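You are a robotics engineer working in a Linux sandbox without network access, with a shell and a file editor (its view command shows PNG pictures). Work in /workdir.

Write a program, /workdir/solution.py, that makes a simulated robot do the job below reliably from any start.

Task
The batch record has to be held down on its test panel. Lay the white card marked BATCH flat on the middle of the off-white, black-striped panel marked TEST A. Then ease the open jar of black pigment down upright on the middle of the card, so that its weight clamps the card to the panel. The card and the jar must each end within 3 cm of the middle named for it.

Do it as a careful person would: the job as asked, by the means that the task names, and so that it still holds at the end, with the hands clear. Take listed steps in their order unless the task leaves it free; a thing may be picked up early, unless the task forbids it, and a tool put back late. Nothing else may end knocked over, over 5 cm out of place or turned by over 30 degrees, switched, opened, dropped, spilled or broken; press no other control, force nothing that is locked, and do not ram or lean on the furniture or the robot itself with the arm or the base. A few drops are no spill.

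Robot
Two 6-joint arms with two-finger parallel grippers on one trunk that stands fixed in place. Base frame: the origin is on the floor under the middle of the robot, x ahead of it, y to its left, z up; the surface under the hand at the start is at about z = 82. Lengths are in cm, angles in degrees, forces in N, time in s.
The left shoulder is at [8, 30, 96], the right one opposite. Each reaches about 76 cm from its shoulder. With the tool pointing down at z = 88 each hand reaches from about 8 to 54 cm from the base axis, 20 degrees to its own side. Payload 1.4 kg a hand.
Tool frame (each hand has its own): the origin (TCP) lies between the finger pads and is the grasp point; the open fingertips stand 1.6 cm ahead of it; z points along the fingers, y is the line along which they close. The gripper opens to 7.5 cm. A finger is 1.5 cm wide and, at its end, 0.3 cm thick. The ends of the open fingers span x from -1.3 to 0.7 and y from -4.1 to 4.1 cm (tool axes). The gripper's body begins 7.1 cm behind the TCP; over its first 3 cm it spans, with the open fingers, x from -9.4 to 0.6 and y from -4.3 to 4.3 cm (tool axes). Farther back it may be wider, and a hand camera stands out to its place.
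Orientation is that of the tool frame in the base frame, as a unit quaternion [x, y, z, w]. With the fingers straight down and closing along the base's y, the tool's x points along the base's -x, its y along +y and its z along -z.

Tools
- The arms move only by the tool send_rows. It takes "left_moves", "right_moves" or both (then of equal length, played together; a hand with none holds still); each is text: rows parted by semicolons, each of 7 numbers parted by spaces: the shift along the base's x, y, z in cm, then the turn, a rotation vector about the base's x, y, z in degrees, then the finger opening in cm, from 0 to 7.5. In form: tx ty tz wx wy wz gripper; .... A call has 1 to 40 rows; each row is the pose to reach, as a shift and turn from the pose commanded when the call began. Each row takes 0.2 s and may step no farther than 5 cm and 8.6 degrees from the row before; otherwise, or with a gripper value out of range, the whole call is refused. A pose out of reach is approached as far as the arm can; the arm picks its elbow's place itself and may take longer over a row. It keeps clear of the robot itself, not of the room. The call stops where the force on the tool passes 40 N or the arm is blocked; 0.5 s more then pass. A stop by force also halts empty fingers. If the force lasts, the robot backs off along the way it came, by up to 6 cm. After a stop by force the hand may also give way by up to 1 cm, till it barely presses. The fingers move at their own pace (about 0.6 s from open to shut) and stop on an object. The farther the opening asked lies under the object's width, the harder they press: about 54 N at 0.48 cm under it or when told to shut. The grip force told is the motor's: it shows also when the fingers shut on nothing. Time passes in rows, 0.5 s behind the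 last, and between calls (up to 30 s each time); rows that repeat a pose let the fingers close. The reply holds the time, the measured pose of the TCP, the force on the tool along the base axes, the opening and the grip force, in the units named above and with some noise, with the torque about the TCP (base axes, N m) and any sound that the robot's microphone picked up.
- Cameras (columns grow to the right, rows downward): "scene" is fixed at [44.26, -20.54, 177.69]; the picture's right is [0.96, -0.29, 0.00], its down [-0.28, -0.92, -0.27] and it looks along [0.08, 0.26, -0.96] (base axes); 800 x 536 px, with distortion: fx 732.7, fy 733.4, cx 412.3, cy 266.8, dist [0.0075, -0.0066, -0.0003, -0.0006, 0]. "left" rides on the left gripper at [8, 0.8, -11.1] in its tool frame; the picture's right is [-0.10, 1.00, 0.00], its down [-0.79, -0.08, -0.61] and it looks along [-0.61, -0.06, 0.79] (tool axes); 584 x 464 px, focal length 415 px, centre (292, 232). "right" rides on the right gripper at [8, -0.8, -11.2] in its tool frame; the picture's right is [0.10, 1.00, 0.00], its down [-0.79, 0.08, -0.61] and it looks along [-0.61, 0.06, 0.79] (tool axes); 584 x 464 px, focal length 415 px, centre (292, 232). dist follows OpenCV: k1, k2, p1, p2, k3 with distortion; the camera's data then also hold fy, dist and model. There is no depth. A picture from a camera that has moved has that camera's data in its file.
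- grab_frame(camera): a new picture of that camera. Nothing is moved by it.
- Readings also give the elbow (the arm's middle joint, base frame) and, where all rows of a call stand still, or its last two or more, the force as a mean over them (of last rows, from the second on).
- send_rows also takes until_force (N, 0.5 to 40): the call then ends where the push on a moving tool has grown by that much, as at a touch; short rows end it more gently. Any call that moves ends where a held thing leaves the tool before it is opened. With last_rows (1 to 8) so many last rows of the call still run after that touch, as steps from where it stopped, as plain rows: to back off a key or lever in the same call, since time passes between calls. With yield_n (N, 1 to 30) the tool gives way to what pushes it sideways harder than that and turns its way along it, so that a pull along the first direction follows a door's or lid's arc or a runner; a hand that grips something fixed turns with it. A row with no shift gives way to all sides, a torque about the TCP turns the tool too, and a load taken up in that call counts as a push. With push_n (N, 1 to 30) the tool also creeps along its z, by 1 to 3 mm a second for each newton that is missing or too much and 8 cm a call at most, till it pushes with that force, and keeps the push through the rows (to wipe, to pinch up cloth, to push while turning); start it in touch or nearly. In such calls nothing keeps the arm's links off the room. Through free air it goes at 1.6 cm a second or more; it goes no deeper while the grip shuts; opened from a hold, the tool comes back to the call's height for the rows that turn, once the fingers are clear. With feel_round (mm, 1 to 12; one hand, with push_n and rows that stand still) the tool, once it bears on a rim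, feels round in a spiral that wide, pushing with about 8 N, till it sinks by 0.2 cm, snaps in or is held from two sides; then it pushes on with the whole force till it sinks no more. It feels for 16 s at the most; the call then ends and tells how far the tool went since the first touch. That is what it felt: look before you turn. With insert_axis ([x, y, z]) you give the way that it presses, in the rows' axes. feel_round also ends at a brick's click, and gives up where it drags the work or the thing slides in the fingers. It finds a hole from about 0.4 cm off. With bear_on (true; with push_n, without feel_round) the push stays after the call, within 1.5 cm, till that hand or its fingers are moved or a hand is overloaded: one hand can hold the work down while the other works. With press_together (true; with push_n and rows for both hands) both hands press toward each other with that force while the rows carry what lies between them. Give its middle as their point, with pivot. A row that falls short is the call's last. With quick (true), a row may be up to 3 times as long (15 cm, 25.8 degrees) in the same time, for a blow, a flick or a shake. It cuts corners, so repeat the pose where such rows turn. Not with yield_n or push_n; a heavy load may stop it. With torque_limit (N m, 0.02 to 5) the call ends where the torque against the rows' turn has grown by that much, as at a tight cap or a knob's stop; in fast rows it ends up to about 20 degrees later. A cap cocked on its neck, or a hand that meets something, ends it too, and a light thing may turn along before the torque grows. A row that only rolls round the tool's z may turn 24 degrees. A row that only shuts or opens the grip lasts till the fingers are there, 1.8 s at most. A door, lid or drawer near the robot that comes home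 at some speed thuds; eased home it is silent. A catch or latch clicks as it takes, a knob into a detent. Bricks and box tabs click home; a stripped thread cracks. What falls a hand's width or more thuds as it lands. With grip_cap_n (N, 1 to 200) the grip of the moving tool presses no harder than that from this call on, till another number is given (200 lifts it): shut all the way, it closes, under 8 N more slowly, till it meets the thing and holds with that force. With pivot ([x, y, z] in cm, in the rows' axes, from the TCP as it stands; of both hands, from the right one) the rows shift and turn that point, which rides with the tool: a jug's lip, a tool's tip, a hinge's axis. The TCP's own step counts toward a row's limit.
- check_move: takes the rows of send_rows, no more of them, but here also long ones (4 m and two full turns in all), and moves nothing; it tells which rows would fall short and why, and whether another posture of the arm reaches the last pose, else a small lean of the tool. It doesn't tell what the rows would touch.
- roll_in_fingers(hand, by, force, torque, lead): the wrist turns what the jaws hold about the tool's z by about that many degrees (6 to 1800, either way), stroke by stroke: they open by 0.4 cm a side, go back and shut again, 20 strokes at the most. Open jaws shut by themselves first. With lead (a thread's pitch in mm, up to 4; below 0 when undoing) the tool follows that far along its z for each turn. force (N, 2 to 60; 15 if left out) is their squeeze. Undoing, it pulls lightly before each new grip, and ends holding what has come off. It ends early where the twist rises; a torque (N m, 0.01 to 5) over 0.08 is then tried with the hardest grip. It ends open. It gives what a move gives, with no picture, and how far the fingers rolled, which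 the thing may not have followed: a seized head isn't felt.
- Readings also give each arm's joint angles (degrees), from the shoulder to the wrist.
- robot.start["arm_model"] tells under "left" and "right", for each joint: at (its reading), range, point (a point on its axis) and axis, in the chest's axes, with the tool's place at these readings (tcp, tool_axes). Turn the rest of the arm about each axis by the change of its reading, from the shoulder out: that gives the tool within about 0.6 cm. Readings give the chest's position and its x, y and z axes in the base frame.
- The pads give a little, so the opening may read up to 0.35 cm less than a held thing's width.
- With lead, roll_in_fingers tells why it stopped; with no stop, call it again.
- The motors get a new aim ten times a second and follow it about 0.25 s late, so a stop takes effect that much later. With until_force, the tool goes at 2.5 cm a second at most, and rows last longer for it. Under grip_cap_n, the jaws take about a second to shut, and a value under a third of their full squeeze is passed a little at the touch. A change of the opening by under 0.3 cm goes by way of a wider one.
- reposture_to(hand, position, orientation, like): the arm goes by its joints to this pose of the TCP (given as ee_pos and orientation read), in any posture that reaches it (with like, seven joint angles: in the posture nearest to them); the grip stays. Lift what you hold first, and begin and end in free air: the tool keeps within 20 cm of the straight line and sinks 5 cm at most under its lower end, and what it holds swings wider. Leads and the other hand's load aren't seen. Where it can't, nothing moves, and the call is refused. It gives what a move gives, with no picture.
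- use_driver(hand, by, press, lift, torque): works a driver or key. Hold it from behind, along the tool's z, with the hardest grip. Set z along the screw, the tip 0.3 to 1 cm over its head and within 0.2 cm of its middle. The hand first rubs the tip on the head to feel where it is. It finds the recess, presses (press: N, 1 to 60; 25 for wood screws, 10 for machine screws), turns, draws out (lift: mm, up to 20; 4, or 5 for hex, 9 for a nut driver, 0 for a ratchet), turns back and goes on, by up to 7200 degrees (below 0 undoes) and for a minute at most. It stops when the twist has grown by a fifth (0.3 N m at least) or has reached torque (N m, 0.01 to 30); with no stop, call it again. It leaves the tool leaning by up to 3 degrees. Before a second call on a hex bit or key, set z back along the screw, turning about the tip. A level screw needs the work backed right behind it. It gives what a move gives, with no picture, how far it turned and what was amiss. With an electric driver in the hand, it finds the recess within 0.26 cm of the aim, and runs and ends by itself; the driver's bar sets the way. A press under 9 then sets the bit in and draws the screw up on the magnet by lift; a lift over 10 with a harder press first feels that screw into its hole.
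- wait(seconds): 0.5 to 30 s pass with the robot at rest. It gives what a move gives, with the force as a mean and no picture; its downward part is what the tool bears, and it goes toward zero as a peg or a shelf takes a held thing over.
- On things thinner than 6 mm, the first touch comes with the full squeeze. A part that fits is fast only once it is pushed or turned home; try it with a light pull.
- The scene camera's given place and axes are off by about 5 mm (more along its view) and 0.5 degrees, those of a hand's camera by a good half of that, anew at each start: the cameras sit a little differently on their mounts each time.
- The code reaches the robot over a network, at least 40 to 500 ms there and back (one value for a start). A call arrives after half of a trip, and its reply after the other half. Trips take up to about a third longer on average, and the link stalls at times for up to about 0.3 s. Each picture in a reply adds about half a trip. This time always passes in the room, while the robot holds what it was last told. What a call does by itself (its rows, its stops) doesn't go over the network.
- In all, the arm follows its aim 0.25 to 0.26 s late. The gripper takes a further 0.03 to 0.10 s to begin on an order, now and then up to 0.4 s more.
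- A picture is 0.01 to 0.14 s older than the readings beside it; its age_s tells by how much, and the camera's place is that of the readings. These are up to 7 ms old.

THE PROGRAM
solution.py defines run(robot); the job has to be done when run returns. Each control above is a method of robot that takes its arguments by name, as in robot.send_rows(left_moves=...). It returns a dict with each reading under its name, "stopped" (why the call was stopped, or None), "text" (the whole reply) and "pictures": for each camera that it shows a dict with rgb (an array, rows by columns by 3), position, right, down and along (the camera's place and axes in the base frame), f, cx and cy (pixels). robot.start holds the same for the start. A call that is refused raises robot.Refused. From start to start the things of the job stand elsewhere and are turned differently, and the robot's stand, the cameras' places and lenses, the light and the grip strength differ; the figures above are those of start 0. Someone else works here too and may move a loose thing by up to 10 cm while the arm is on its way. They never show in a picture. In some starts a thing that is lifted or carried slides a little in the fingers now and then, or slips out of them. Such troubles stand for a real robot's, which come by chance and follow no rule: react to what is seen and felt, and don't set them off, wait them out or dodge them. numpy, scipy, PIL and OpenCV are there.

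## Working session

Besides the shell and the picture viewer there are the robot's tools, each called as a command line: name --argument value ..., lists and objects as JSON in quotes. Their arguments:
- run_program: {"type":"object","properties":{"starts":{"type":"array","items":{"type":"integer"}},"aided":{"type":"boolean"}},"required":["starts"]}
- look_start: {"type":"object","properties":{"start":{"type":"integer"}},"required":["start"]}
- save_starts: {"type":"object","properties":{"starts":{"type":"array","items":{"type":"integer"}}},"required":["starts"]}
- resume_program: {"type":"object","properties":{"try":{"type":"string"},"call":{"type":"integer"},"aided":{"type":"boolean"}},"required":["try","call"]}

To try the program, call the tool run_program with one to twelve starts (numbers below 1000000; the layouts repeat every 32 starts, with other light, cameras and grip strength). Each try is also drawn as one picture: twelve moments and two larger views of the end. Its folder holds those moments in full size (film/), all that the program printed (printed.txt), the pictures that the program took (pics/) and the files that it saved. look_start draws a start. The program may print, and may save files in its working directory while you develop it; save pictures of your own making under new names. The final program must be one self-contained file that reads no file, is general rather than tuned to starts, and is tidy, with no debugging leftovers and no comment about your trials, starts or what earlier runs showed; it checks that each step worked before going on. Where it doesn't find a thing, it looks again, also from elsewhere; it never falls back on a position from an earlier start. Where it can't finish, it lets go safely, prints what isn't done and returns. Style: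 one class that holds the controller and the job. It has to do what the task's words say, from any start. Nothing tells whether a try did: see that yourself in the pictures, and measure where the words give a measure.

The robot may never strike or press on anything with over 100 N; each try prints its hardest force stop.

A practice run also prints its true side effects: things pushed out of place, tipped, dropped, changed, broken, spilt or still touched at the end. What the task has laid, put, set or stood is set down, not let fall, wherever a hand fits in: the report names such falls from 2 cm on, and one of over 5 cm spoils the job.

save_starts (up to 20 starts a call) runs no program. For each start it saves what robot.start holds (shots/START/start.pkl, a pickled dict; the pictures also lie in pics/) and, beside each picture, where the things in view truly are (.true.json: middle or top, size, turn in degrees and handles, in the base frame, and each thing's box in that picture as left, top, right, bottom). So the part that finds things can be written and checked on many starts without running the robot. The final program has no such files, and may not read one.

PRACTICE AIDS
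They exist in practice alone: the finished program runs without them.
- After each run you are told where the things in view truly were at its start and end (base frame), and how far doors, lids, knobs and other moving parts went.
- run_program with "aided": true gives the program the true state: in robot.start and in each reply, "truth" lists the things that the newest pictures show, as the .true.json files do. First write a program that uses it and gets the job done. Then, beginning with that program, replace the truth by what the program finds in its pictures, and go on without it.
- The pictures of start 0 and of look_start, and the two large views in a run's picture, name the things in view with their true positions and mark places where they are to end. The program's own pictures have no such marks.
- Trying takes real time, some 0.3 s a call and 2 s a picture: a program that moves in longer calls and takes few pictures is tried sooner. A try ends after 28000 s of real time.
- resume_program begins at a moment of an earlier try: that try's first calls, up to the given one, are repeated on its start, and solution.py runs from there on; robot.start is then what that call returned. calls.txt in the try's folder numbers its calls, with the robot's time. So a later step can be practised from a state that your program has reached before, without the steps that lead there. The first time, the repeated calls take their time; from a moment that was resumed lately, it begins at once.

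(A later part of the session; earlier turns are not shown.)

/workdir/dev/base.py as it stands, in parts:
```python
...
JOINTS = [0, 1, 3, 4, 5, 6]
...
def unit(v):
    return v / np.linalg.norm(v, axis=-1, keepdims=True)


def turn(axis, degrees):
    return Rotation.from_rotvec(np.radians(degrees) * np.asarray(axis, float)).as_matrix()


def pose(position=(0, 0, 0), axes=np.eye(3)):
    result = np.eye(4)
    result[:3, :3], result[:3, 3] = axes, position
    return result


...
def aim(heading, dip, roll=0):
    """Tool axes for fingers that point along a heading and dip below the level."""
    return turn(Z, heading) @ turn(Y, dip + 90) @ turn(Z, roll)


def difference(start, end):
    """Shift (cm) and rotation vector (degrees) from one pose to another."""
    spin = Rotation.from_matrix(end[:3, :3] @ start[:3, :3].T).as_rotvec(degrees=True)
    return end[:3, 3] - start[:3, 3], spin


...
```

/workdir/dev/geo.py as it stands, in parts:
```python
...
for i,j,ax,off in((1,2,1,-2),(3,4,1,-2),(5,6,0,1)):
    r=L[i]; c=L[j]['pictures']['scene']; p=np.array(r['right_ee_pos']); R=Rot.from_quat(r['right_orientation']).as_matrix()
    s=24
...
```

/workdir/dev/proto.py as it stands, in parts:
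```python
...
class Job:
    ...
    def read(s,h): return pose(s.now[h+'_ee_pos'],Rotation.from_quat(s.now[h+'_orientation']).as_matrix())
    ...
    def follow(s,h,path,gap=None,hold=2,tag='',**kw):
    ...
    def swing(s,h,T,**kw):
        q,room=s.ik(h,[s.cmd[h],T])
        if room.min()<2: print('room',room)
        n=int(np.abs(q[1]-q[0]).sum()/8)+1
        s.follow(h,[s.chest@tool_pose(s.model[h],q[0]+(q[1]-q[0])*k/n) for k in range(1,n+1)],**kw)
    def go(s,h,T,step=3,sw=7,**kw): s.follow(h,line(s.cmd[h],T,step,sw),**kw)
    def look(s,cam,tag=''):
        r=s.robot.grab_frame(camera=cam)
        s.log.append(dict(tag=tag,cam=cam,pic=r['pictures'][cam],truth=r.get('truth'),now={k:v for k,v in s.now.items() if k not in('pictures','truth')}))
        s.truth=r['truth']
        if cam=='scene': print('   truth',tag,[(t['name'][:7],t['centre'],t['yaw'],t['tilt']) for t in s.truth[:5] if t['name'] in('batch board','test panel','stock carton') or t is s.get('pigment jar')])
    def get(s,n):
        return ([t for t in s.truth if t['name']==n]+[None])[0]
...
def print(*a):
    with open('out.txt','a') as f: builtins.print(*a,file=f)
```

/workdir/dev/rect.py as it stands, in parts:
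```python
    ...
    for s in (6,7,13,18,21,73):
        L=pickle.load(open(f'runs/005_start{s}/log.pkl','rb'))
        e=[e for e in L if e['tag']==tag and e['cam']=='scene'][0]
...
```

View /workdir/dev/v.jpg

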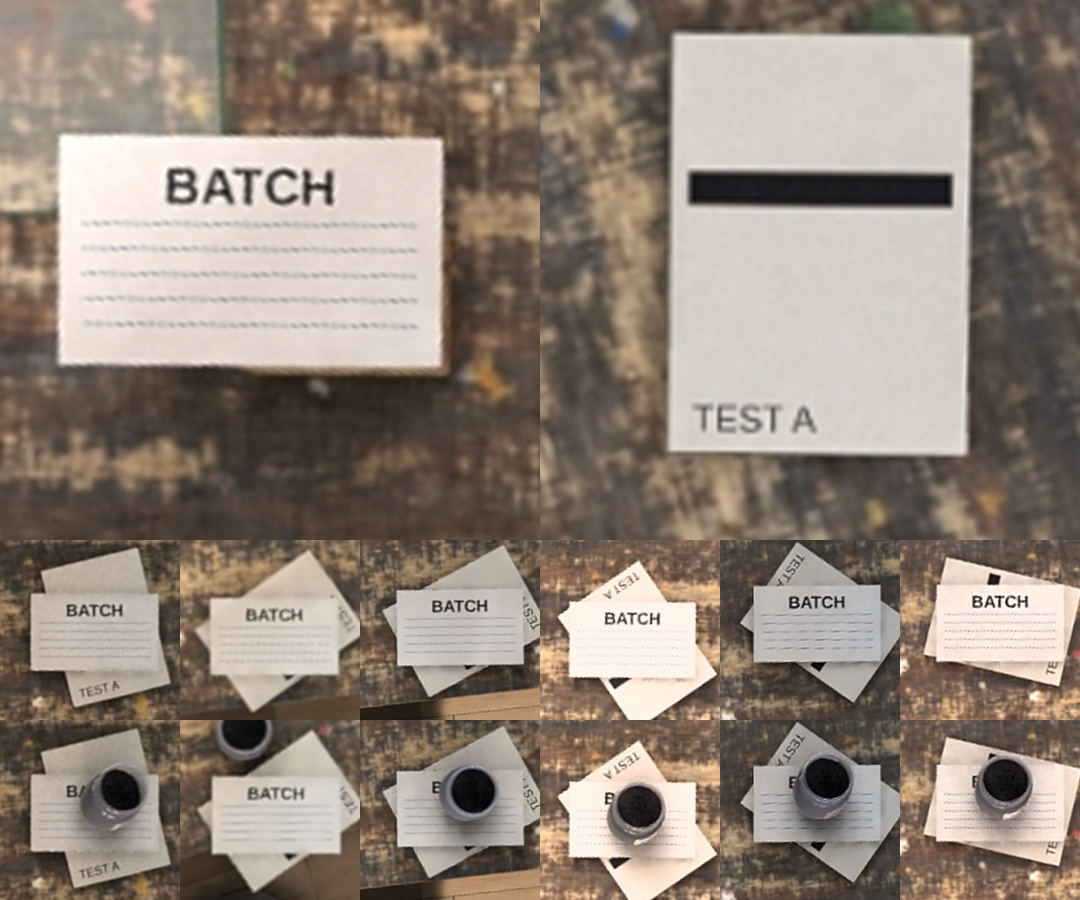

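```bash
cd /workdir; cat > dev/vis.py <<'E'
from base import *
from scipy.optimize import least_squares
from functools import lru_cache
BENCH = 82.0
CARD = np.array([12.7, 7.6, 0.2])
PANEL = np.array([10.0, 14.0, 0.6])
JAR_RADIUS, JAR_HEIGHT = 2.75, 4.7
GLYPHS = {
    "A": [[(0, 0), (5, 10), (10, 0)], [(2, 3), (8, 3)]],
    "B": [[(0, 5), (7, 5), (10, 4), (10, 1), (7, 0), (0, 0), (0, 10), (7, 10), (9, 9), (9, 6), (7, 5)]],
    "C": [[(10, 8), (7, 10), (3, 10), (0, 7), (0, 3), (3, 0), (7, 0), (10, 2)]],
    "E": [[(10, 10), (0, 10), (0, 0), (10, 0)], [(0, 5), (9, 5)]],
    "H": [[(0, 0), (0, 10)], [(10, 0), (10, 10)], [(0, 5), (10, 5)]],
    "S": [[(10, 8), (7, 10), (3, 10), (0, 8), (2, 6), (8, 4), (10, 2), (7, 0), (3, 0), (0, 2)]],
    "T": [[(0, 10), (10, 10)], [(5, 10), (5, 0)]],
}


def apply(frame, points):
    return np.asarray(points) @ frame[:3, :3].T + frame[:3, 3]


def view_of(picture):
    axes = np.column_stack([picture["right"], picture["down"], picture["along"]])
    lens = np.array([[picture["f"], 0, picture["cx"] - 0.5],
                     [0, picture.get("fy", picture["f"]), picture["cy"] - 0.5], [0, 0, 1]])
    rgb = np.asarray(picture["rgb"], np.float32)
    return {"pose": pose(picture["position"], Rotation.from_matrix(axes).as_matrix()), "lens": lens,
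            "dist": np.asarray(picture.get("dist", np.zeros(5)), float),
            "rgb": rgb, "grey": rgb.mean(2), "open": np.ones(rgb.shape[:2], np.float32)}


def project(view, points):
    local = apply(np.linalg.inv(view["pose"]), points)
    x, y = (np.clip(local[..., k] / np.maximum(local[..., 2], 1e-3), -1.5, 1.5) for k in (0, 1))
    k1, k2, p1, p2, k3 = view["dist"]
    r = x * x + y * y
    gain = 1 + r * (k1 + r * (k2 + r * k3)) + 2 * (p1 * y + p2 * x)
    return np.stack([x * gain + p2 * r, y * gain + p1 * r], -1) * view["lens"].diagonal()[:2] + view["lens"][:2, 2]


def sample(image, pixels):
    return cv2.remap(image, pixels.astype(np.float32), None, cv2.INTER_LINEAR)


def blur(image, sigma):
    return cv2.GaussianBlur(image, (0, 0), sigma)


def grid(half_x, half_y, step):
    x, y = np.meshgrid(*(np.arange(-round(half / step), round(half / step) + 1) * step for half in (half_x, half_y)))
    return np.stack([x, y, np.zeros_like(x)], -1)


def pixel_size(view, point):
    return np.linalg.norm(view["pose"][:3, 3] - point) / view["lens"][0, 0]


@lru_cache(maxsize=None)
def artwork(name, step):
    """Points on a sheet's face, and how light it is at each."""
    size = PANEL if name.startswith("TEST") else CARD
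    border = -0.4 if name == "BATCH" else 0.8
    points = grid(size[0] / 2 + border, size[1] / 2 + border, step)
    canvas = np.full((1001, 1001), 0.4, np.float32)

    def dots(corners):
        return [np.round(np.array(corners) * 50 + 500).astype(np.int32)]

    def box(half, low, high, shade):
        cv2.fillPoly(canvas, dots([(-half, low), (half, low), (half, high), (-half, high)]), shade)

    def write(word, edges, low, high, stroke):
        for letter, (left, right) in zip(word, edges):
            for part in GLYPHS[letter]:
                corners = np.array(part) / 10 * (right - left, high - low) + (left, low)
                cv2.polylines(canvas, dots(corners), False, 0.15, stroke)

    box(size[0] / 2, -size[1] / 2, size[1] / 2, 1.0)
    if name == "BATCH":
        write(name, [(-2.7, -1.92), (-1.55, -0.68), (-0.5, 0.28), (0.58, 1.45), (1.88, 2.66)], 1.65, 2.62, 11)
        for y in np.linspace(-2.45, 0.89, 5):
            box(5.6, y - 0.02, y + 0.02, 0.45)
    elif size is PANEL:
        write(name.replace(" ", ""), [(-4.17, -3.5), (-3.25, -2.7), (-2.5, -1.92), (-1.77, -1.12), (-0.88, -0.15)],
              -6.25, -5.42, 5)
        box(4.38, 1.3, 2.42, 0.1)
    return points, sample(blur(canvas, 50 * step), points[..., :2] * 50 + 500)


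def mismatch(shades, wanted, points, weight):
    """Residual of two patterns, whatever the light's level and slope; its squares sum to 2 - 2 * correlation."""
    weight = weight.ravel()
    light = np.column_stack([np.ones(weight.size), points[..., :2].reshape(-1, 2)]) * weight[:, None]
    both = np.column_stack([shades.ravel(), wanted.ravel()]) * weight[:, None]
    both = both - light @ np.linalg.solve(light.T @ light + 1e-6 * np.eye(3), light.T @ both)
    both /= np.linalg.norm(both, axis=0) + 1e-6
    return both[:, 0] - both[:, 1]


def fit_sheet(view, name, guess, freedom=3, steps=(0.3, 0.15)):
    """Refine a sheet's pose (3: in its plane, 4: its height too, 6: its tilt too); give it with its likeness."""
    def moved(change):
        x, y, yaw, z, roll, pitch = np.pad(change, (0, 6 - freedom))
        return guess @ pose([x, y, z], turn([roll, pitch, yaw], 10))

    for step in steps:
        points, wanted = artwork(name, step)
        grey = blur(view["grey"], max(0.3, 0.8 * step / pixel_size(view, guess[:3, 3])))
        weight = sample(view["open"], project(view, apply(guess, points))) > 0.99
        if weight.mean() < 0.2:
            return guess, 0.0

        def residual(change):
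            return mismatch(sample(grey, project(view, apply(moved(change), points))), wanted, points, weight)

        change = np.zeros(freedom)
        for _ in range(12):
            error = residual(change)
            slopes = np.array([residual(change + 0.05 * d) - residual(change - 0.05 * d) for d in np.eye(freedom)]) * 10
            update = np.linalg.solve(slopes @ slopes.T + 1e-3 * np.eye(freedom), -slopes @ error)
            change += update / max(1, abs(update).max())
            if abs(update).max() < 0.01:
                break
        likeness, guess = 1 - (residual(change) ** 2).sum() / 2, moved(change)
    return guess, likeness


def peaks(score, count, spacing):
    score = score.copy()
    for _ in range(count):
        _, value, _, (column, row) = cv2.minMaxLoc(score)
        yield value, row, column
        cv2.circle(score, (column, row), int(spacing), float(score.min()), -1)


def search_sheet(view, name, centre, reach, count=3):
    """Likely poses of a level sheet within reach of a point, at that point's height."""
    step, found = 0.3, []
    wanted = artwork(name, step)[1]
    grey = blur(view["grey"], 0.8 * step / pixel_size(view, centre))
    field = grid(reach + 9, reach + 9, step)
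    flat = sample(grey, project(view, field + centre))
    middle = (len(flat) // 2,) * 2
    for yaw in range(0, 360, 9):
        turned = cv2.warpAffine(flat, cv2.getRotationMatrix2D(middle, yaw, 1), flat.shape)
        score = cv2.matchTemplate(turned, wanted, cv2.TM_CCOEFF_NORMED)
        score *= cv2.matchTemplate(turned, wanted, cv2.TM_CCOEFF) > 30 * wanted.var() * wanted.size
        for value, row, column in peaks(score, 2, 4 / step):
            spot = field[row + wanted.shape[0] // 2, column + wanted.shape[1] // 2]
            found.append((value, pose(centre + turn(Z, yaw) @ spot, turn(Z, yaw))))
    kept = []
    for value, frame in sorted(found, key=lambda item: -item[0]):
        if len(kept) < count and all(np.linalg.norm(apply(frame, 3 * Y) - apply(other, 3 * Y)) > 3 for other in kept):
            kept.append(frame)
    return kept


def letter_lead(view, frame):
    """How much more the panel's last letter looks like an A than like a B."""
    likeness = []
    for name in ("TEST A", "TEST B"):
        points, wanted = artwork(name, 0.08)
        shades = sample(view["grey"], project(view, apply(frame, points)))
        word = (abs(points[..., 0] + 2.7) < 1.7) & (abs(points[..., 1] + 5.83) < 0.7)
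        letter = (abs(points[..., 0] + 0.35) < 0.65) & (abs(points[..., 1] + 5.83) < 0.7)
        shifts = [np.roll(shades, (a, b), (0, 1)) for a in range(-3, 4) for b in range(-3, 4)]
        shades = max(shifts, key=lambda s: np.corrcoef(s[word], wanted[word])[0, 1])
        likeness.append(np.corrcoef(shades[letter], wanted[letter])[0, 1])
    return likeness
E
cat > dev/t1.py <<'E'
import sys; sys.path.insert(0,'dev')
from vis import *; import pickle,json,time
np.set_printoptions(precision=2,suppress=True,linewidth=200)
for s in range(22):
    d=pickle.load(open(f'shots/{s}/start.pkl','rb')); v=view_of(d['pictures']['scene'])
    t=json.load(open(f'shots/{s}/pics/000_scene.true.json'))['things']
    t0=time.process_time()
    r=[fit_sheet(v,'BATCH',f,4) for f in search_sheet(v,'BATCH',np.array([52,0,89.]),45)]
    r.sort(key=lambda x:-x[1])
    p=[fit_sheet(v,'TEST A',f) for f in search_sheet(v,'TEST A',np.array([52,0,82.6]),60)]
    print(s,r[0][0][:3,3]-t[0]['centre'],np.array([x[1] for x in r]),*[f"|{f[:2,3]-t[1]['centre'][:2]} {l:.2f} {np.array(letter_lead(v,f)) if l>.8 else ''}" for f,l in p if l>.6],round(time.process_time()-t0,1))
E
python3 dev/t1.py
```

```text
0 [ 0.8   0.76 -0.44] [0.96 0.51 0.44] |[0.6  0.65] 0.98 [0.93 0.43] |[-1.17 -4.88] 0.64  0.8
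1 [ 0.94 -0.84  0.22] [0.98 0.54 0.45] |[ 0.84 -1.38] 0.66  0.6
2 [ 0.05  0.09 -0.98] [0.98 0.52 0.46] |[26.54 87.23] 0.98 [0.77 0.55] 0.7
3 [-0.27 -0.51 -1.32] [0.98 0.48 0.44] |[-0.68 -0.31] 0.98 [0.87 0.48] |[-6.12  1.62] 0.69  0.7
4 [ 0.78 -0.32 -1.08] [0.98 0.47 0.46] |[ 0.17 -0.36] 0.96 [0.7  0.44] |[26.7 52.1] 0.98 [0.72 0.59] |[-0.11 -6.12] 0.65  0.7
5 [ 0.18 -0.41  0.6 ] [0.99 0.52 0.42] |[27.46 74.35] 0.98 [0.75 0.54] |[ 0.16 -0.59] 0.88 [0.7  0.44] 0.7
6 [ 0.82 -0.6  -1.31] [0.93 0.56 0.43] |[-0.4  -0.45] 0.98 [0.86 0.46] |[-6.14 -1.32] 0.68  0.7
7 [-0.54 -0.05 -0.71] [0.97 0.55 0.46] |[-0.63 -0.49] 0.98 [0.77 0.51] |[26.93 73.99] 0.97 [0.8  0.52] 0.7
8 [-0.13  0.24 -1.21] [0.97 0.57 0.46] |[-0.51  0.47] 0.98 [0.89 0.48] 0.7
9 [-0.75  0.5   0.02] [0.98 0.46 0.44] |[-0.77  0.39] 0.98 [0.74 0.43] 0.7
10 [ 0.85 -1.23  0.09] [0.98 0.5  0.48] |[19.68 77.25] 0.98 [0.65 0.56] 0.7
11 [0.24 1.04 0.02] [0.99 0.66 0.48] |[0.1  0.99] 0.96 [0.85 0.43] |[20.16 48.14] 0.98 [0.68 0.64] 0.7
12 [-0.36  0.3  -1.37] [0.98 0.62 0.5 ] 0.7
13 [ 0.13 -0.93 -1.67] [0.98 0.5  0.43] |[ 0.12 -1.  ] 0.97 [0.91 0.43] 0.7
14 [-0.68  0.52 -0.34] [0.97 0.45 0.45] 0.7
15 [ 0.45  0.69 -1.18] [0.96 0.62 0.48] |[-0.22  0.28] 0.99 [0.73 0.45] 0.7
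16 [-0.17  0.58 -0.55] [0.98 0.52 0.49] |[-0.18  0.76] 0.97 [0.69 0.36] 0.6
17 [ 0.09 -0.17  0.08] [0.97 0.47 0.46] |[ 0.08 -0.49] 0.98 [0.62 0.38] 0.6
18 [-0.22 -0.29 -1.79] [0.97 0.51 0.42] |[19.54 81.19] 0.96 [0.76 0.66] |[-0.95 -0.29] 0.90 [0.83 0.47] 0.6
19 [-0.19  0.5  -0.78] [0.98 0.49 0.47] |[-0.44  0.41] 0.69  0.6
20 [ 0.68 -0.01 -0.92] [0.98 0.45 0.45] |[0.3  0.18] 0.76  0.7
21 [ 1.81 -0.89 -2.98] [0.88 0.47 0.46] |[19.55 73.22] 0.96 [0.71 0.62] |[ 0.51 -0.81] 0.86 [0.85 0.42] 0.6
```

```bash
cd /workdir; cat > dev/t2.py <<'E'
import sys; sys.path.insert(0,'dev')
from vis import *; import pickle,json,time
A=[];B=[];K=[];C=[]
for s in range(22):
    d=pickle.load(open(f'shots/{s}/start.pkl','rb')); v=view_of(d['pictures']['scene'])
    t=json.load(open(f'shots/{s}/pics/000_scene.true.json'))['things']
    f,l=fit_sheet(v,'BATCH',search_sheet(v,'BATCH',np.array(t[0]['centre'])+[0,0,.1],3)[0]); C.append(sample(v['grey'],project(v,apply(f,grid(7,4.4,.02)))))
    for f in search_sheet(v,'TEST A',np.array([52,0,82.6]),60):
        f,l=fit_sheet(v,'TEST A',f)
        if l>.85:
            isA=np.linalg.norm(f[:3,3]-t[1]['centre'])<3
            (A if isA else B).append(sample(v['grey'],project(v,apply(f,grid(2.5,1,.025)+[-2.1,-5.8,0])))[::-1]); K.append((s,f,isA))
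pickle.dump(K,open('dev/panels.pkl','wb'))
n=lambda i:cv2.normalize(i,None,0,255,cv2.NORM_MINMAX)
top=np.vstack([np.hstack([n(np.mean(S,0))]+[n(i) for i in S[2:6]]) for S in(A,B)])
c=np.zeros((441,top.shape[1])); c[:,:701]=n(np.mean(C,0))[::-1]
cv2.rectangle(c,(350-318,220-190),(350+318,220+190),0,1)
cv2.imwrite('dev/v.jpg',np.vstack([top,c]))
E
python3 dev/t2.py
```

```text
[ WARN:0@7.949] global loadsave.cpp:1063 imwrite_ Unsupported depth image for selected encoder is fallbacked to CV_8U.
```

View /workdir/dev/v.jpg

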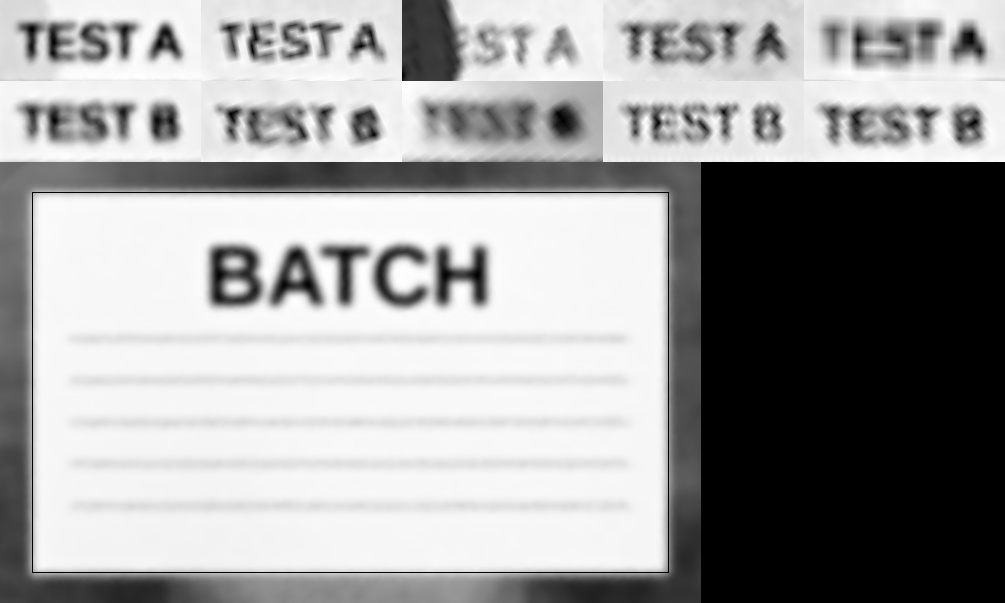

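```bash
cd /workdir; python3 - <<'E'
s=open('dev/vis.py').read()
s=s.replace('''        write(name.replace(" ", ""), [(-4.17, -3.5), (-3.25, -2.7), (-2.5, -1.92), (-1.77, -1.12), (-0.88, -0.15)],
              -6.25, -5.42, 5)''','''        last = (-0.85, -0.13) if name.endswith("A") else (-0.75, -0.2)
        write("TEST" + name[-1], [(-4.14, -3.48), (-3.25, -2.7), (-2.5, -1.92), (-1.75, -1.1), last], -6.25, -5.42, 5)''')
s+='''

def grain(view, points, step):
    """The bench's pattern at a grid of points, free of the light's level, and where it is in sight."""
    pixels = project(view, points)
    flat = np.log(blur(sample(view["grey"], pixels), 0.15 / step) + 15)
    sight = points - view["pose"][:3, 3]
    return flat - blur(flat, 1.0 / step), (sample(view["open"], pixels) > 0.99) & (unit(sight)[..., 2] < -0.3)


def register(view, scene):
    """Where a hand camera truly is, by matching the bench's grain with the scene picture; None if it can't tell."""
    step, half = 0.125, 18
    view = dict(view)
    for reach, stride in ((48, 24), (12, 18), (5, 18)):
        eye, along = view["pose"][:3, 3], view["pose"][:3, 2]
        centre = eye + along * min((eye[2] - BENCH) / max(-along[2], 0.6), 40)
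        points = grid(32, 32, step) + [centre[0], centre[1], BENCH]
        (near, near_open), (far, far_open) = grain(view, points, step), grain(scene, points, step)
        usable = cv2.erode((near_open & far_open).astype(np.uint8), np.ones((2 * half + 1,) * 2))
        places, pixels = [], []
        edge = half + reach
        for row in range(edge, len(near) - edge, stride):
            for column in range(edge, len(near) - edge, stride):
                if not usable[row, column]:
                    continue
                score = cv2.matchTemplate(far[row - edge:row + edge + 1, column - edge:column + edge + 1],
                                          near[row - half:row + half + 1, column - half:column + half + 1],
                                          cv2.TM_CCOEFF_NORMED)
                _, best, _, (u, v) = cv2.minMaxLoc(score)
                if best > 0.55 and 0 < min(u, v) and max(u, v) < 2 * reach:
                    fine = [(c - a) / (2 * (2 * b - a - c) + 1e-9) for a, b, c in (score[v, u - 1:u + 2], score[v - 1:v + 2, u])]
                    places.append(points[row, column] + step * np.array([u + fine[0] - reach, v + fine[1] - reach, 0]))
                    pixels.append(project(view, points[row, column]))
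        if len(places) < 8:
            return None
        places, pixels = np.array(places), np.array(pixels)
        _, agree = cv2.findHomography(pixels, places[:, :2], cv2.RANSAC, 0.1 + reach * 0.006)
        if agree is None or agree.sum() < 7:
            return None
        agree = agree.ravel() > 0
        inverse = np.linalg.inv(view["pose"])
        _, spin, shift = cv2.solvePnP(places[agree], pixels[agree], view["lens"], view["dist"],
                                      cv2.Rodrigues(inverse[:3, :3].copy())[0], inverse[:3, 3:].copy(), True)
        view["pose"] = np.linalg.inv(pose(shift.ravel(), cv2.Rodrigues(spin)[0]))
    return view["pose"], agree.sum(), len(agree)


def find_jars(view, centre, reach, foot=BENCH):
    """Round jars near a point: (place, roundness, lightness of the contents) of each."""
    step = 0.125
    points = grid(reach, reach, step) + [centre[0], centre[1], foot + JAR_HEIGHT - 0.9]
    pixels = project(view, points)
    rgb = sample(view["rgb"], pixels)
    flat = np.sqrt(blur(rgb, 1.0))
    slope = cv2.Sobel(flat, cv2.CV_32F, 1, 0) + 1j * cv2.Sobel(flat, cv2.CV_32F, 0, 1)
    lie = (slope ** 2).sum(2) / ((abs(slope) ** 2).sum(2) + 3)
    ring = grid(2.8, 2.8, step) @ [1, 1j, 0]
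    kernel = ((abs(ring) > 1.7) & (abs(ring) < 2.8)) * np.exp(2j * np.angle(ring))
    kernel /= abs(kernel).sum()
    roundness = cv2.filter2D(lie.real, -1, kernel.real) + cv2.filter2D(lie.imag, -1, kernel.imag)
    disc = (abs(ring) < 1.2) / (abs(ring) < 1.2).sum()
    inside, around = cv2.filter2D(rgb, -1, disc), cv2.filter2D(rgb, -1, abs(kernel))
    return [(points[row, column], value, inside[row, column], around[row, column])
            for value, row, column in peaks(roundness * sample(view["open"], pixels), 60, 4.3 / step) if value > 0.15]
'''
open('dev/vis.py','w').write(s)
E
cat > dev/t3.py <<'E'
import sys; sys.path.insert(0,'dev')
from vis import *; import pickle,json,time
np.set_printoptions(precision=1,suppress=True,linewidth=200,sign=' ')
V={s:view_of(pickle.load(open(f'shots/{s}/start.pkl','rb'))['pictures']['scene']) for s in range(22)}
K=pickle.load(open('dev/panels.pkl','rb'))
for A in(1,0): print(A,[round(float(np.subtract(*letter_lead(V[s],f))),2) for s,f,a in K if a==A])
for s in (6,13,18,21):
    L=pickle.load(open(f'runs/005_start{s}/log.pkl','rb'))
    sc=view_of(L[1]['pic']); t=L[1]['truth']
    f,l=fit_sheet(sc,'TEST A',pose(np.array(t[1]['centre'])+[0,0,.3],turn(Z,t[1]['yaw'])))
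    print(s,'scene err',f[:3,3]-t[1]['centre'],round(l,2))
    for e in L:
        if e['cam']=='scene': continue
        v=view_of(e['pic']); t0=time.process_time(); r=register(v,sc)
        T=pose(e['now']['right_ee_pos'],Rotation.from_quat(e['now']['right_orientation']).as_matrix())
        if r:
            d,w=difference(T,r[0]@np.linalg.inv(v['pose'])@T)
            print('  ',e['tag'].ljust(9),r[1],r[2],'d',d,'w',w,'wtool',w@T[:3,:3],round(time.process_time()-t0,1))
E
python3 dev/t3.py
```

```text
1 [0.27, 0.28, 0.24, 0.24, 0.29, 0.19, 0.31, 0.3, 0.31, 0.32, 0.25, 0.32, 0.27, 0.29, 0.33]
0 [0.06, -0.01, 0.05, 0.09, -0.05, -0.11, -0.09, -0.14]
6 scene err [-0.4 -0.5  0.3] 0.98
   start     157 165 d [ 0.  -0.6 -0.9] w [ 3.1 -2.3 -1.3] wtool [-3.1  0.8  2.5] 0.4
   cardover  10 15 d [-0.1 -1.3  0.2] w [ 4.6  2.1  1.1] wtool [-1.4  2.5  4.4] 0.3
   jarlook   16 25 d [ 1.3 -0.7 -1.3] w [ 2.3  1.  -0.4] wtool [-1.3  1.2  1.9] 0.3
   jarup     29 36 d [ 0.1 -0.4 -0.5] w [ 2.2  1.  -0.3] wtool [-1.4  0.6  1.9] 0.2
13 scene err [ 0.1 -1.   0.3] 0.97
   jarup     19 25 d [ 0.4 -1.2 -0.2] w [-1.4  1.2  0.8] wtool [ 0.2  1.4 -1.4] 0.2
18 scene err [-0.9 -0.3  0.3] 0.96
   jarup     18 23 d [-1.1 -0.1  0.4] w [ 2.3 -0.9 -0.6] wtool [-1.1 -1.3  1.9] 0.2
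21 scene err [ 0.5 -0.8  0.3] 0.98
   cardover  12 19 d [ 1.1 -1.1 -0.7] w [ 1.2  0.1 -1. ] wtool [-0.7 -0.6  1.3] 0.2
   jarlook   15 16 d [ 0.8 -0.9  0.1] w [ 1.3  0.3 -1.9] wtool [ 0.5  0.4  2.2] 0.2
   jarup     22 28 d [ 1.3  0.  -0.7] w [ 1.1 -0.4 -2.7] wtool [ 1.3 -0.6  2.6] 0.2
```

```bash
cd /workdir; cat > dev/cal.py <<'E'

def calrun(s):
    for h,sg in(('left',1),('right',-1)):
        s.go(h,pose([28,sg*55,104],aim(sg*48,70)),tag='park')
    h='right'; s.both(h,'start')
    s.follow(h,[s.cmd[h]]*5,gap=0,tag='empty'); s.follow(h,[s.cmd[h]]*5,gap=7.5)
    P=[((50,-8,102),0,50,0),((58,-12,100),0,50,0),((55,-12,98),10,62,0),((45,-12,96),10,75,0),((40,-20,96),10,85,0),((42,0,98),40,70,0),((42,-20,100),-20,60,0),
       ((45,-12,100),10,60,45),((45,-20,100),10,60,90),((45,-20,98),10,40,90),((48,-15,100),40,45,90),((48,-15,97),30,30,90),((50,-8,104),25,40,90),((40,-25,95),40,35,90),((45,-28,97),70,40,90),((50,-15,97),20,20,110),
       ((45,-12,100),10,60,45),((42,0,100),10,50,-45),((42,0,100),10,45,-90),((50,-8,102),0,50,0)]
    for p,y,d,r in P:
        s.swing(h,pose(p,aim(y,d,r)),tag='c'); s.look(h,f'{y},{d},{r}')
Job.run=calrun
E
cat dev/base.py dev/proto.py dev/cal.py > solution.py
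```

```text
(no output)
```

run_program --starts '[6,18,21,13]' --aided true

```text
start 6: the program ran to its end; ended at 113 s after 47 calls; force stops 0; side effects: none; picture: runs/006_start6/film.png
truly, at the start (base frame, cm): batch board middle [58.0, 12.0, 93.6], turned -90.0 degrees; test panel middle [43.8, -22.6, 82.3], turned -81.0 degrees; pigment jar middle [65.1, -10.2, 84.3], turned -35.0 degrees; lid drawer middle [56.0, 35.0, 70.3], slid to 0.0 (shut 0.0, open 36.0); stock carton middle [58.0, 12.0, 87.7], turned -90.0 degrees; pigment jar middle [66.0, -18.7, 84.3], turned 85.0 degrees; pigment jar middle [69.8, -22.9, 84.3], turned 170.0 degrees; grinding plate middle [73.0, 29.0, 82.5], turned -88.0 degrees; pigment jar middle [69.4, -14.0, 84.3], turned -70.0 degrees; pigment jar middle [73.8, -26.8, 84.3], turned -50.0 degrees; pigment jar middle [73.0, -18.3, 84.3], turned -110.0 degrees; pigment jar middle [70.2, -7.9, 84.3], turned -170.0 degrees; pigment jar middle [77.1, -22.2, 84.3], turned -70.0 degrees; pigment jar middle [74.7, -12.2, 84.3], turned -80.0 degrees; kitchen scale tare button middle [62.6, -62.0, 83.9], slid to -0.0 (shut 0.0, open 0.2); pigment jar middle [80.2, -26.8, 84.3], turned 10.0 degrees
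truly, at the end (base frame, cm): batch board middle [58.0, 12.0, 93.6], turned -90.0 degrees; test panel middle [43.8, -22.6, 82.3], turned -81.0 degrees; pigment jar middle [65.1, -10.2, 84.3], turned -35.0 degrees; stock carton middle [58.0, 12.0, 87.7], turned -90.0 degrees; pigment jar middle [66.0, -18.7, 84.3], turned 85.0 degrees; pigment jar middle [70.2, -7.9, 84.3], turned -170.0 degrees; pigment jar middle [69.4, -14.0, 84.3], turned -70.0 degrees; pigment jar middle [69.8, -22.9, 84.3], turned 170.0 degrees; pigment jar middle [74.7, -12.2, 84.3], turned -80.0 degrees; pigment jar middle [73.0, -18.3, 84.3], turned -110.0 degrees; pigment jar middle [75.8, -6.4, 84.3], turned 170.0 degrees; pigment jar middle [78.5, -16.7, 84.3], turned -150.0 degrees; pigment jar middle [73.8, -26.8, 84.3], turned -50.0 degrees; pigment jar middle [77.1, -22.2, 84.3], turned -70.0 degrees; pigment jar middle [80.3, -11.3, 84.3], turned -50.0 degrees; pigment jar middle [82.3, -5.9, 84.3], turned 10.0 degrees
truly, parts that move: lid drawer slides from 0 (shut) to 360 (open) mm: 0 at the start, 0 to 0 on the way, 0 at the end; kitchen scale tare button slides from 0 (shut) to 2 (open) mm: -0 at the start, -0 to -0 on the way, -0 at the end; paper drawer slides from 0 (shut) to 360 (open) mm: 0 at the start, 0 to 0 on the way, 0 at the end

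start 18: the program ran to its end; ended at 107 s after 47 calls; force stops 0; side effects: none; picture: runs/006_start18/film.png
truly, at the start (base frame, cm): batch board middle [58.0, 12.0, 93.6], turned -90.0 degrees; test panel middle [47.7, -20.6, 82.3], turned 125.0 degrees; pigment jar middle [65.1, -10.2, 84.3], turned -35.0 degrees; lid drawer middle [56.0, 35.0, 70.3], slid to 0.0 (shut 0.0, open 36.0); stock carton middle [58.0, 12.0, 87.7], turned -90.0 degrees; pigment jar middle [66.0, -18.7, 84.3], turned 85.0 degrees; pigment jar middle [69.8, -22.9, 84.3], turned 170.0 degrees; grinding plate middle [73.0, 29.0, 82.5], turned -88.0 degrees; pigment jar middle [69.4, -14.0, 84.3], turned -70.0 degrees; pigment jar middle [73.8, -26.8, 84.3], turned -50.0 degrees; pigment jar middle [73.0, -18.3, 84.3], turned -110.0 degrees; pigment jar middle [70.2, -7.9, 84.3], turned -170.0 degrees; pigment jar middle [77.1, -22.2, 84.3], turned -70.0 degrees; pigment jar middle [74.7, -12.2, 84.3], turned -80.0 degrees; pigment jar middle [80.2, -26.8, 84.3], turned 10.0 degrees; pigment jar middle [78.5, -16.7, 84.3], turned -150.0 degrees
truly, at the end (base frame, cm): batch board middle [58.0, 12.0, 93.6], turned -90.0 degrees; test panel middle [47.7, -20.6, 82.3], turned 125.0 degrees; pigment jar middle [65.1, -10.2, 84.3], turned -35.0 degrees; stock carton middle [58.0, 12.0, 87.7], turned -90.0 degrees; pigment jar middle [66.0, -18.7, 84.3], turned 85.0 degrees; pigment jar middle [70.2, -7.9, 84.3], turned -170.0 degrees; pigment jar middle [69.4, -14.0, 84.3], turned -70.0 degrees; pigment jar middle [69.8, -22.9, 84.3], turned 170.0 degrees; pigment jar middle [74.7, -12.2, 84.3], turned -80.0 degrees; pigment jar middle [73.0, -18.3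, 84.3], turned -110.0 degrees; pigment jar middle [75.8, -6.4, 84.3], turned 170.0 degrees; pigment jar middle [78.5, -16.7, 84.3], turned -150.0 degrees; pigment jar middle [73.8, -26.8, 84.3], turned -50.0 degrees; pigment jar middle [80.3, -11.3, 84.3], turned -50.0 degrees; pigment jar middle [77.1, -22.2, 84.3], turned -70.0 degrees; pigment jar middle [82.3, -5.9, 84.3], turned 10.0 degrees
truly, parts that move: lid drawer slides from 0 (shut) to 360 (open) mm: 0 at the start, 0 to 0 on the way, 0 at the end; paper drawer slides from 0 (shut) to 360 (open) mm: 0 at the start, 0 to 0 on the way, 0 at the end; kitchen scale tare button slides from 0 (shut) to 2 (open) mm: -0 at the start, -0 to -0 on the way, -0 at the end

start 21: the program ran to its end; ended at 100 s after 47 calls; force stops 0; side effects: none; picture: runs/006_start21/film.png
truly, at the start (base frame, cm): batch board middle [58.0, 2.0, 93.6], turned -90.0 degrees; test panel middle [48.9, -22.7, 82.3], turned 138.0 degrees; pigment jar middle [65.1, -20.2, 84.3], turned -35.0 degrees; lid drawer middle [56.0, 25.0, 70.3], slid to 0.0 (shut 0.0, open 36.0); pigment jar middle [66.0, -28.7, 84.3], turned 85.0 degrees; pigment jar middle [69.8, -32.9, 84.3], turned 170.0 degrees; pigment jar middle [69.4, -24.0, 84.3], turned -70.0 degrees; pigment jar middle [70.2, -17.9, 84.3], turned -170.0 degrees; stock carton middle [58.0, 2.0, 87.7], turned -90.0 degrees; pigment jar middle [73.0, -28.3, 84.3], turned -110.0 degrees; pigment jar middle [73.8, -36.8, 84.3], turned -50.0 degrees; grinding plate middle [73.0, 19.0, 82.5], turned -88.0 degrees; pigment jar middle [74.7, -22.2, 84.3], turned -80.0 degrees; test panel middle [68.5, 52.0, 82.3], turned -94.0 degrees; pigment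 jar middle [77.1, -32.2, 84.3], turned -70.0 degrees; pigment jar middle [75.8, -16.4, 84.3], turned 170.0 degrees
truly, at the end (base frame, cm): batch board middle [58.0, 2.0, 93.6], turned -90.0 degrees; test panel middle [48.9, -22.7, 82.3], turned 138.0 degrees; pigment jar middle [65.1, -20.2, 84.3], turned -35.0 degrees; stock carton middle [58.0, 2.0, 87.7], turned -90.0 degrees; pigment jar middle [70.2, -17.9, 84.3], turned -170.0 degrees; pigment jar middle [69.4, -24.0, 84.3], turned -70.0 degrees; pigment jar middle [66.0, -28.7, 84.3], turned 85.0 degrees; pigment jar middle [75.8, -16.4, 84.3], turned 170.0 degrees; pigment jar middle [74.7, -22.2, 84.3], turned -80.0 degrees; pigment jar middle [73.0, -28.3, 84.3], turned -110.0 degrees; pigment jar middle [69.8, -32.9, 84.3], turned 170.0 degrees; pigment jar middle [80.3, -21.3, 84.3], turned -50.0 degrees; pigment jar middle [82.3, -15.9, 84.3], turned 10.0 degrees; pigment jar middle [78.5, -26.7, 84.3], turned -150.0 degrees; grinding plate middle [73.0, 19.0, 82.5], turned -88.0 degrees; pigment jar middle [77.1, -32.2, 84.3], turned -70.0 degrees
truly, parts that move: lid drawer slides from 0 (shut) to 360 (open) mm: 0 at the start, 0 to 0 on the way, 0 at the end; kitchen scale tare button slides from 0 (shut) to 2 (open) mm: -0 at the start, -0 to -0 on the way, -0 at the end

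start 13: the program ran to its end; ended at 97 s after 47 calls; force stops 0; side effects: none; picture: runs/006_start13/film.png
truly, at the start (base frame, cm): batch board middle [58.0, 12.0, 93.6], turned -90.0 degrees; test panel middle [40.7, -8.1, 82.3], turned 23.0 degrees; pigment jar middle [65.1, -10.2, 84.3], turned -35.0 degrees; stock carton middle [58.0, 12.0, 87.7], turned -90.0 degrees; pigment jar middle [66.0, -18.7, 84.3], turned 85.0 degrees; pigment jar middle [69.8, -22.9, 84.3], turned 170.0 degrees; grinding plate middle [73.0, 29.0, 82.5], turned -88.0 degrees; pigment jar middle [69.4, -14.0, 84.3], turned -70.0 degrees; pigment jar middle [73.8, -26.8, 84.3], turned -50.0 degrees; pigment jar middle [73.0, -18.3, 84.3], turned -110.0 degrees; pigment jar middle [70.2, -7.9, 84.3], turned -170.0 degrees; pigment jar middle [77.1, -22.2, 84.3], turned -70.0 degrees; pigment jar middle [74.7, -12.2, 84.3], turned -80.0 degrees; pigment jar middle [80.2, -26.8, 84.3], turned 10.0 degrees; pigment jar middle [78.5, -16.7, 84.3], turned -150.0 degrees; pigment jar middle [75.8, -6.4, 84.3], turned 170.0 degrees
truly, at the end (base frame, cm): batch board middle [58.0, 12.0, 93.6], turned -90.0 degrees; test panel middle [40.7, -8.1, 82.3], turned 23.0 degrees; pigment jar middle [65.1, -10.2, 84.3], turned -35.0 degrees; stock carton middle [58.0, 12.0, 87.7], turned -90.0 degrees; pigment jar middle [66.0, -18.7, 84.3], turned 85.0 degrees; pigment jar middle [69.4, -14.0, 84.3], turned -70.0 degrees; pigment jar middle [70.2, -7.9, 84.3], turned -170.0 degrees; pigment jar middle [69.8, -22.9, 84.3], turned 170.0 degrees; pigment jar middle [74.7, -12.2, 84.3], turned -80.0 degrees; pigment jar middle [73.0, -18.3, 84.3], turned -110.0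 degrees; pigment jar middle [75.8, -6.4, 84.3], turned 170.0 degrees; pigment jar middle [78.5, -16.7, 84.3], turned -150.0 degrees; pigment jar middle [73.8, -26.8, 84.3], turned -50.0 degrees; pigment jar middle [77.1, -22.2, 84.3], turned -70.0 degrees; pigment jar middle [80.3, -11.3, 84.3], turned -50.0 degrees; pigment jar middle [82.3, -5.9, 84.3], turned 10.0 degrees
truly, parts that move: kitchen scale tare button slides from 0 (shut) to 2 (open) mm: -0 at the start, -0 to -0 on the way, -0 at the end; paper drawer slides from 0 (shut) to 360 (open) mm: 0 at the start, 0 to 0 on the way, 0 at the end
```

```bash
cd /workdir; grep -h empty runs/006_*/out.txt | sed 's/.*gap/gap/'; cat > dev/t4.py <<'E'
import sys; sys.path.insert(0,'dev')
from vis import *; import pickle,json,time
np.set_printoptions(precision=1,suppress=True,linewidth=200,sign=' ',floatmode='fixed')
D={}
for s in (6,18,21,13):
    L=pickle.load(open(f'runs/006_start{s}/log.pkl','rb'))
    sc=view_of(L[1]['pic']); D[s]=[]
    print(s)
    for e in L[2:]:
        v=view_of(e['pic']); r=register(v,sc)
        T=pose(e['now']['right_ee_pos'],Rotation.from_quat(e['now']['right_orientation']).as_matrix())
        if r:
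            TT=r[0]@np.linalg.inv(v['pose'])@T
            d,w=difference(T,TT); D[s].append((np.array(e['now']['right_joint angles'])[JOINTS],T,d,w,r[1]))
            if s in(6,18): print('  ',e['tag'].ljust(9),str(r[1]).rjust(3),str(r[2]).rjust(3),'d',d,'w',w,'wtool',w@T[:3,:3])
        else: print('  ',e['tag'],'fail')
pickle.dump(D,open('dev/cal.pkl','wb'))
E
python3 dev/t4.py
```

```text
gap 0.0 35.5 None {}
gap 0.0 40.5 None {}
gap 0.0 40.9 None {}
gap 0.0 34.9 None {}
6
   0,50,0     46  64 d [ 0.2 -0.7 -0.4] w [ 1.3  1.4 -0.7] wtool [-0.6  1.4  1.4]
   0,50,0     94 102 d [ 0.3 -0.6 -0.6] w [ 1.7  1.0 -0.3] wtool [-1.1  1.0  1.3]
   10,62,0    76  92 d [ 0.2 -0.5 -0.6] w [ 1.8  1.2 -0.9] wtool [-1.3  0.9  1.7]
   10,75,0    84 113 d [ 0.1 -0.6 -0.6] w [ 1.4  1.2 -1.7] wtool [-1.1  0.9  2.0]
   10,85,0    65 109 d [-0.1 -0.3 -0.5] w [ 1.7  0.9 -1.9] wtool [-1.7  0.6  2.0]
   40,70,0   157 175 d [ 0.1 -0.5 -0.7] w [ 0.7  1.7 -1.5] wtool [-1.0  0.8  2.0]
   -20,60,0   69  99 d [ 0.0 -0.6 -0.5] w [ 1.9  0.8 -0.9] wtool [-0.9  1.4  1.5]
   10,60,45   73 103 d [ 0.0 -0.9 -0.5] w [ 1.4  0.8 -1.1] wtool [-0.2  0.9  1.7]
   10,60,90  156 183 d [-0.2 -0.8 -0.5] w [ 1.8  0.7 -1.0] wtool [ 0.3  1.2  1.8]
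   10,40,90  100 127 d [-0.2 -0.8 -0.4] w [ 1.9  0.7 -0.2] wtool [ 0.4  1.2  1.7]
   40,45,90   85 104 d [ 0.0 -0.7 -0.2] w [ 1.9  1.2 -0.7] wtool [-0.3  1.1  2.0]
   30,30,90   23  40 d [ 0.6 -0.7 -0.9] w [ 0.7  1.1 -0.6] wtool [ 0.6  0.0  1.3]
   25,40,90   94 119 d [ 0.2 -1.1 -0.5] w [ 1.2  1.2 -0.5] wtool [ 0.6  0.6  1.5]
   40,35,90   20  37 d [-0.1 -0.8 -0.5] w [ 2.9 -0.4 -0.1] wtool [-2.2  1.1  1.6]
   70,40,90   79 118 d [ 0.2 -0.3  0.3] w [ 2.8  0.5 -1.7] wtool [-2.5 -0.4  2.2]
   20,20,110  50  75 d [ 0.4 -1.1 -0.8] w [ 0.6  1.4  0.0] wtool [ 1.2 -0.0  1.0]
   10,60,45   60  94 d [ 0.1 -0.9 -0.4] w [ 1.5  1.0 -1.2] wtool [-0.1  1.1  1.9]
   10,50,-45 107 121 d [ 0.2 -0.5 -1.0] w [ 0.6  1.6 -0.7] wtool [-1.2  0.9  1.0]
   10,45,-90 198 207 d [ 0.1 -0.5 -1.3] w [ 0.2  1.8 -0.5] wtool [-1.7 -0.0  0.8]
   0,50,0     43  59 d [ 0.5 -0.5 -1.0] w [ 1.5  1.0 -0.2] wtool [-1.0  1.0  1.1]
18
   0,50,0 fail
   0,50,0     58  61 d [-1.1 -0.4  0.1] w [ 2.5 -0.6  0.1] wtool [-2.0 -0.6  1.6]
   10,62,0    52  61 d [-1.0 -0.2 -0.1] w [ 2.4 -0.7 -0.5] wtool [-1.7 -1.1  1.5]
   10,75,0    35  60 d [-0.8 -0.2 -0.4] w [ 2.3 -0.8 -1.4] wtool [-1.7 -1.2  2.0]
   10,85,0    61  91 d [-0.6 -0.3 -0.4] w [ 2.9  0.1 -1.4] wtool [-2.7 -0.4  1.7]
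   40,70,0   132 153 d [-0.9 -0.1 -0.3] w [ 2.1  0.1 -1.1] wtool [-1.2 -1.3  1.6]
   -20,60,0  120 146 d [-0.9 -0.1 -0.1] w [ 2.6 -1.1 -0.5] wtool [-2.2 -0.2  1.8]
   10,60,45   89 126 d [-0.9 -0.5 -0.1] w [ 2.1 -0.9 -0.7] wtool [-1.8  0.1  1.5]
   10,60,90  160 178 d [-1.1 -0.4  0.1] w [ 1.9 -1.4 -0.5] wtool [-1.7  1.2  1.2]
   10,40,90  136 165 d [-1.3 -0.5  0.3] w [ 1.9 -1.4  0.4] wtool [-1.8  1.3  1.0]
   40,45,90   52  76 d [-1.4 -0.4  0.3] w [ 1.6 -0.9 -0.0] wtool [-1.7  0.5  0.5]
   30,30,90   41  54 d [-1.5 -0.6  0.3] w [ 1.2 -0.8  0.4] wtool [-1.3  0.7  0.3]
   25,40,90   89  97 d [-1.2 -0.6  0.1] w [ 2.0 -0.7  0.1] wtool [-1.5  1.0  1.1]
   40,35,90   17  28 d [-1.2 -0.6 -0.0] w [ 1.1 -1.6  0.2] wtool [-2.0  0.1 -0.3]
   70,40,90   64 100 d [-0.8 -0.5 -0.1] w [ 1.7 -1.3 -0.8] wtool [-2.0 -1.0  0.1]
   20,20,110  89 105 d [-1.6 -0.7  0.4] w [ 1.5 -1.0  0.8] wtool [-1.0  1.6  0.7]
   10,60,45   96 125 d [-0.9 -0.3 -0.1] w [ 2.0 -0.7 -0.7] wtool [-1.6  0.1  1.5]
   10,50,-45 100 116 d [-1.1 -0.1 -0.3] w [ 2.6  0.4 -0.5] wtool [-1.1 -1.2  2.0]
   10,45,-90 198 214 d [-1.2 -0.0 -0.5] w [ 2.6  0.5 -0.3] wtool [-0.0 -1.7  2.1]
   0,50,0 fail
21
   0,50,0 fail
   0,50,0 fail
13
   0,50,0 fail
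```

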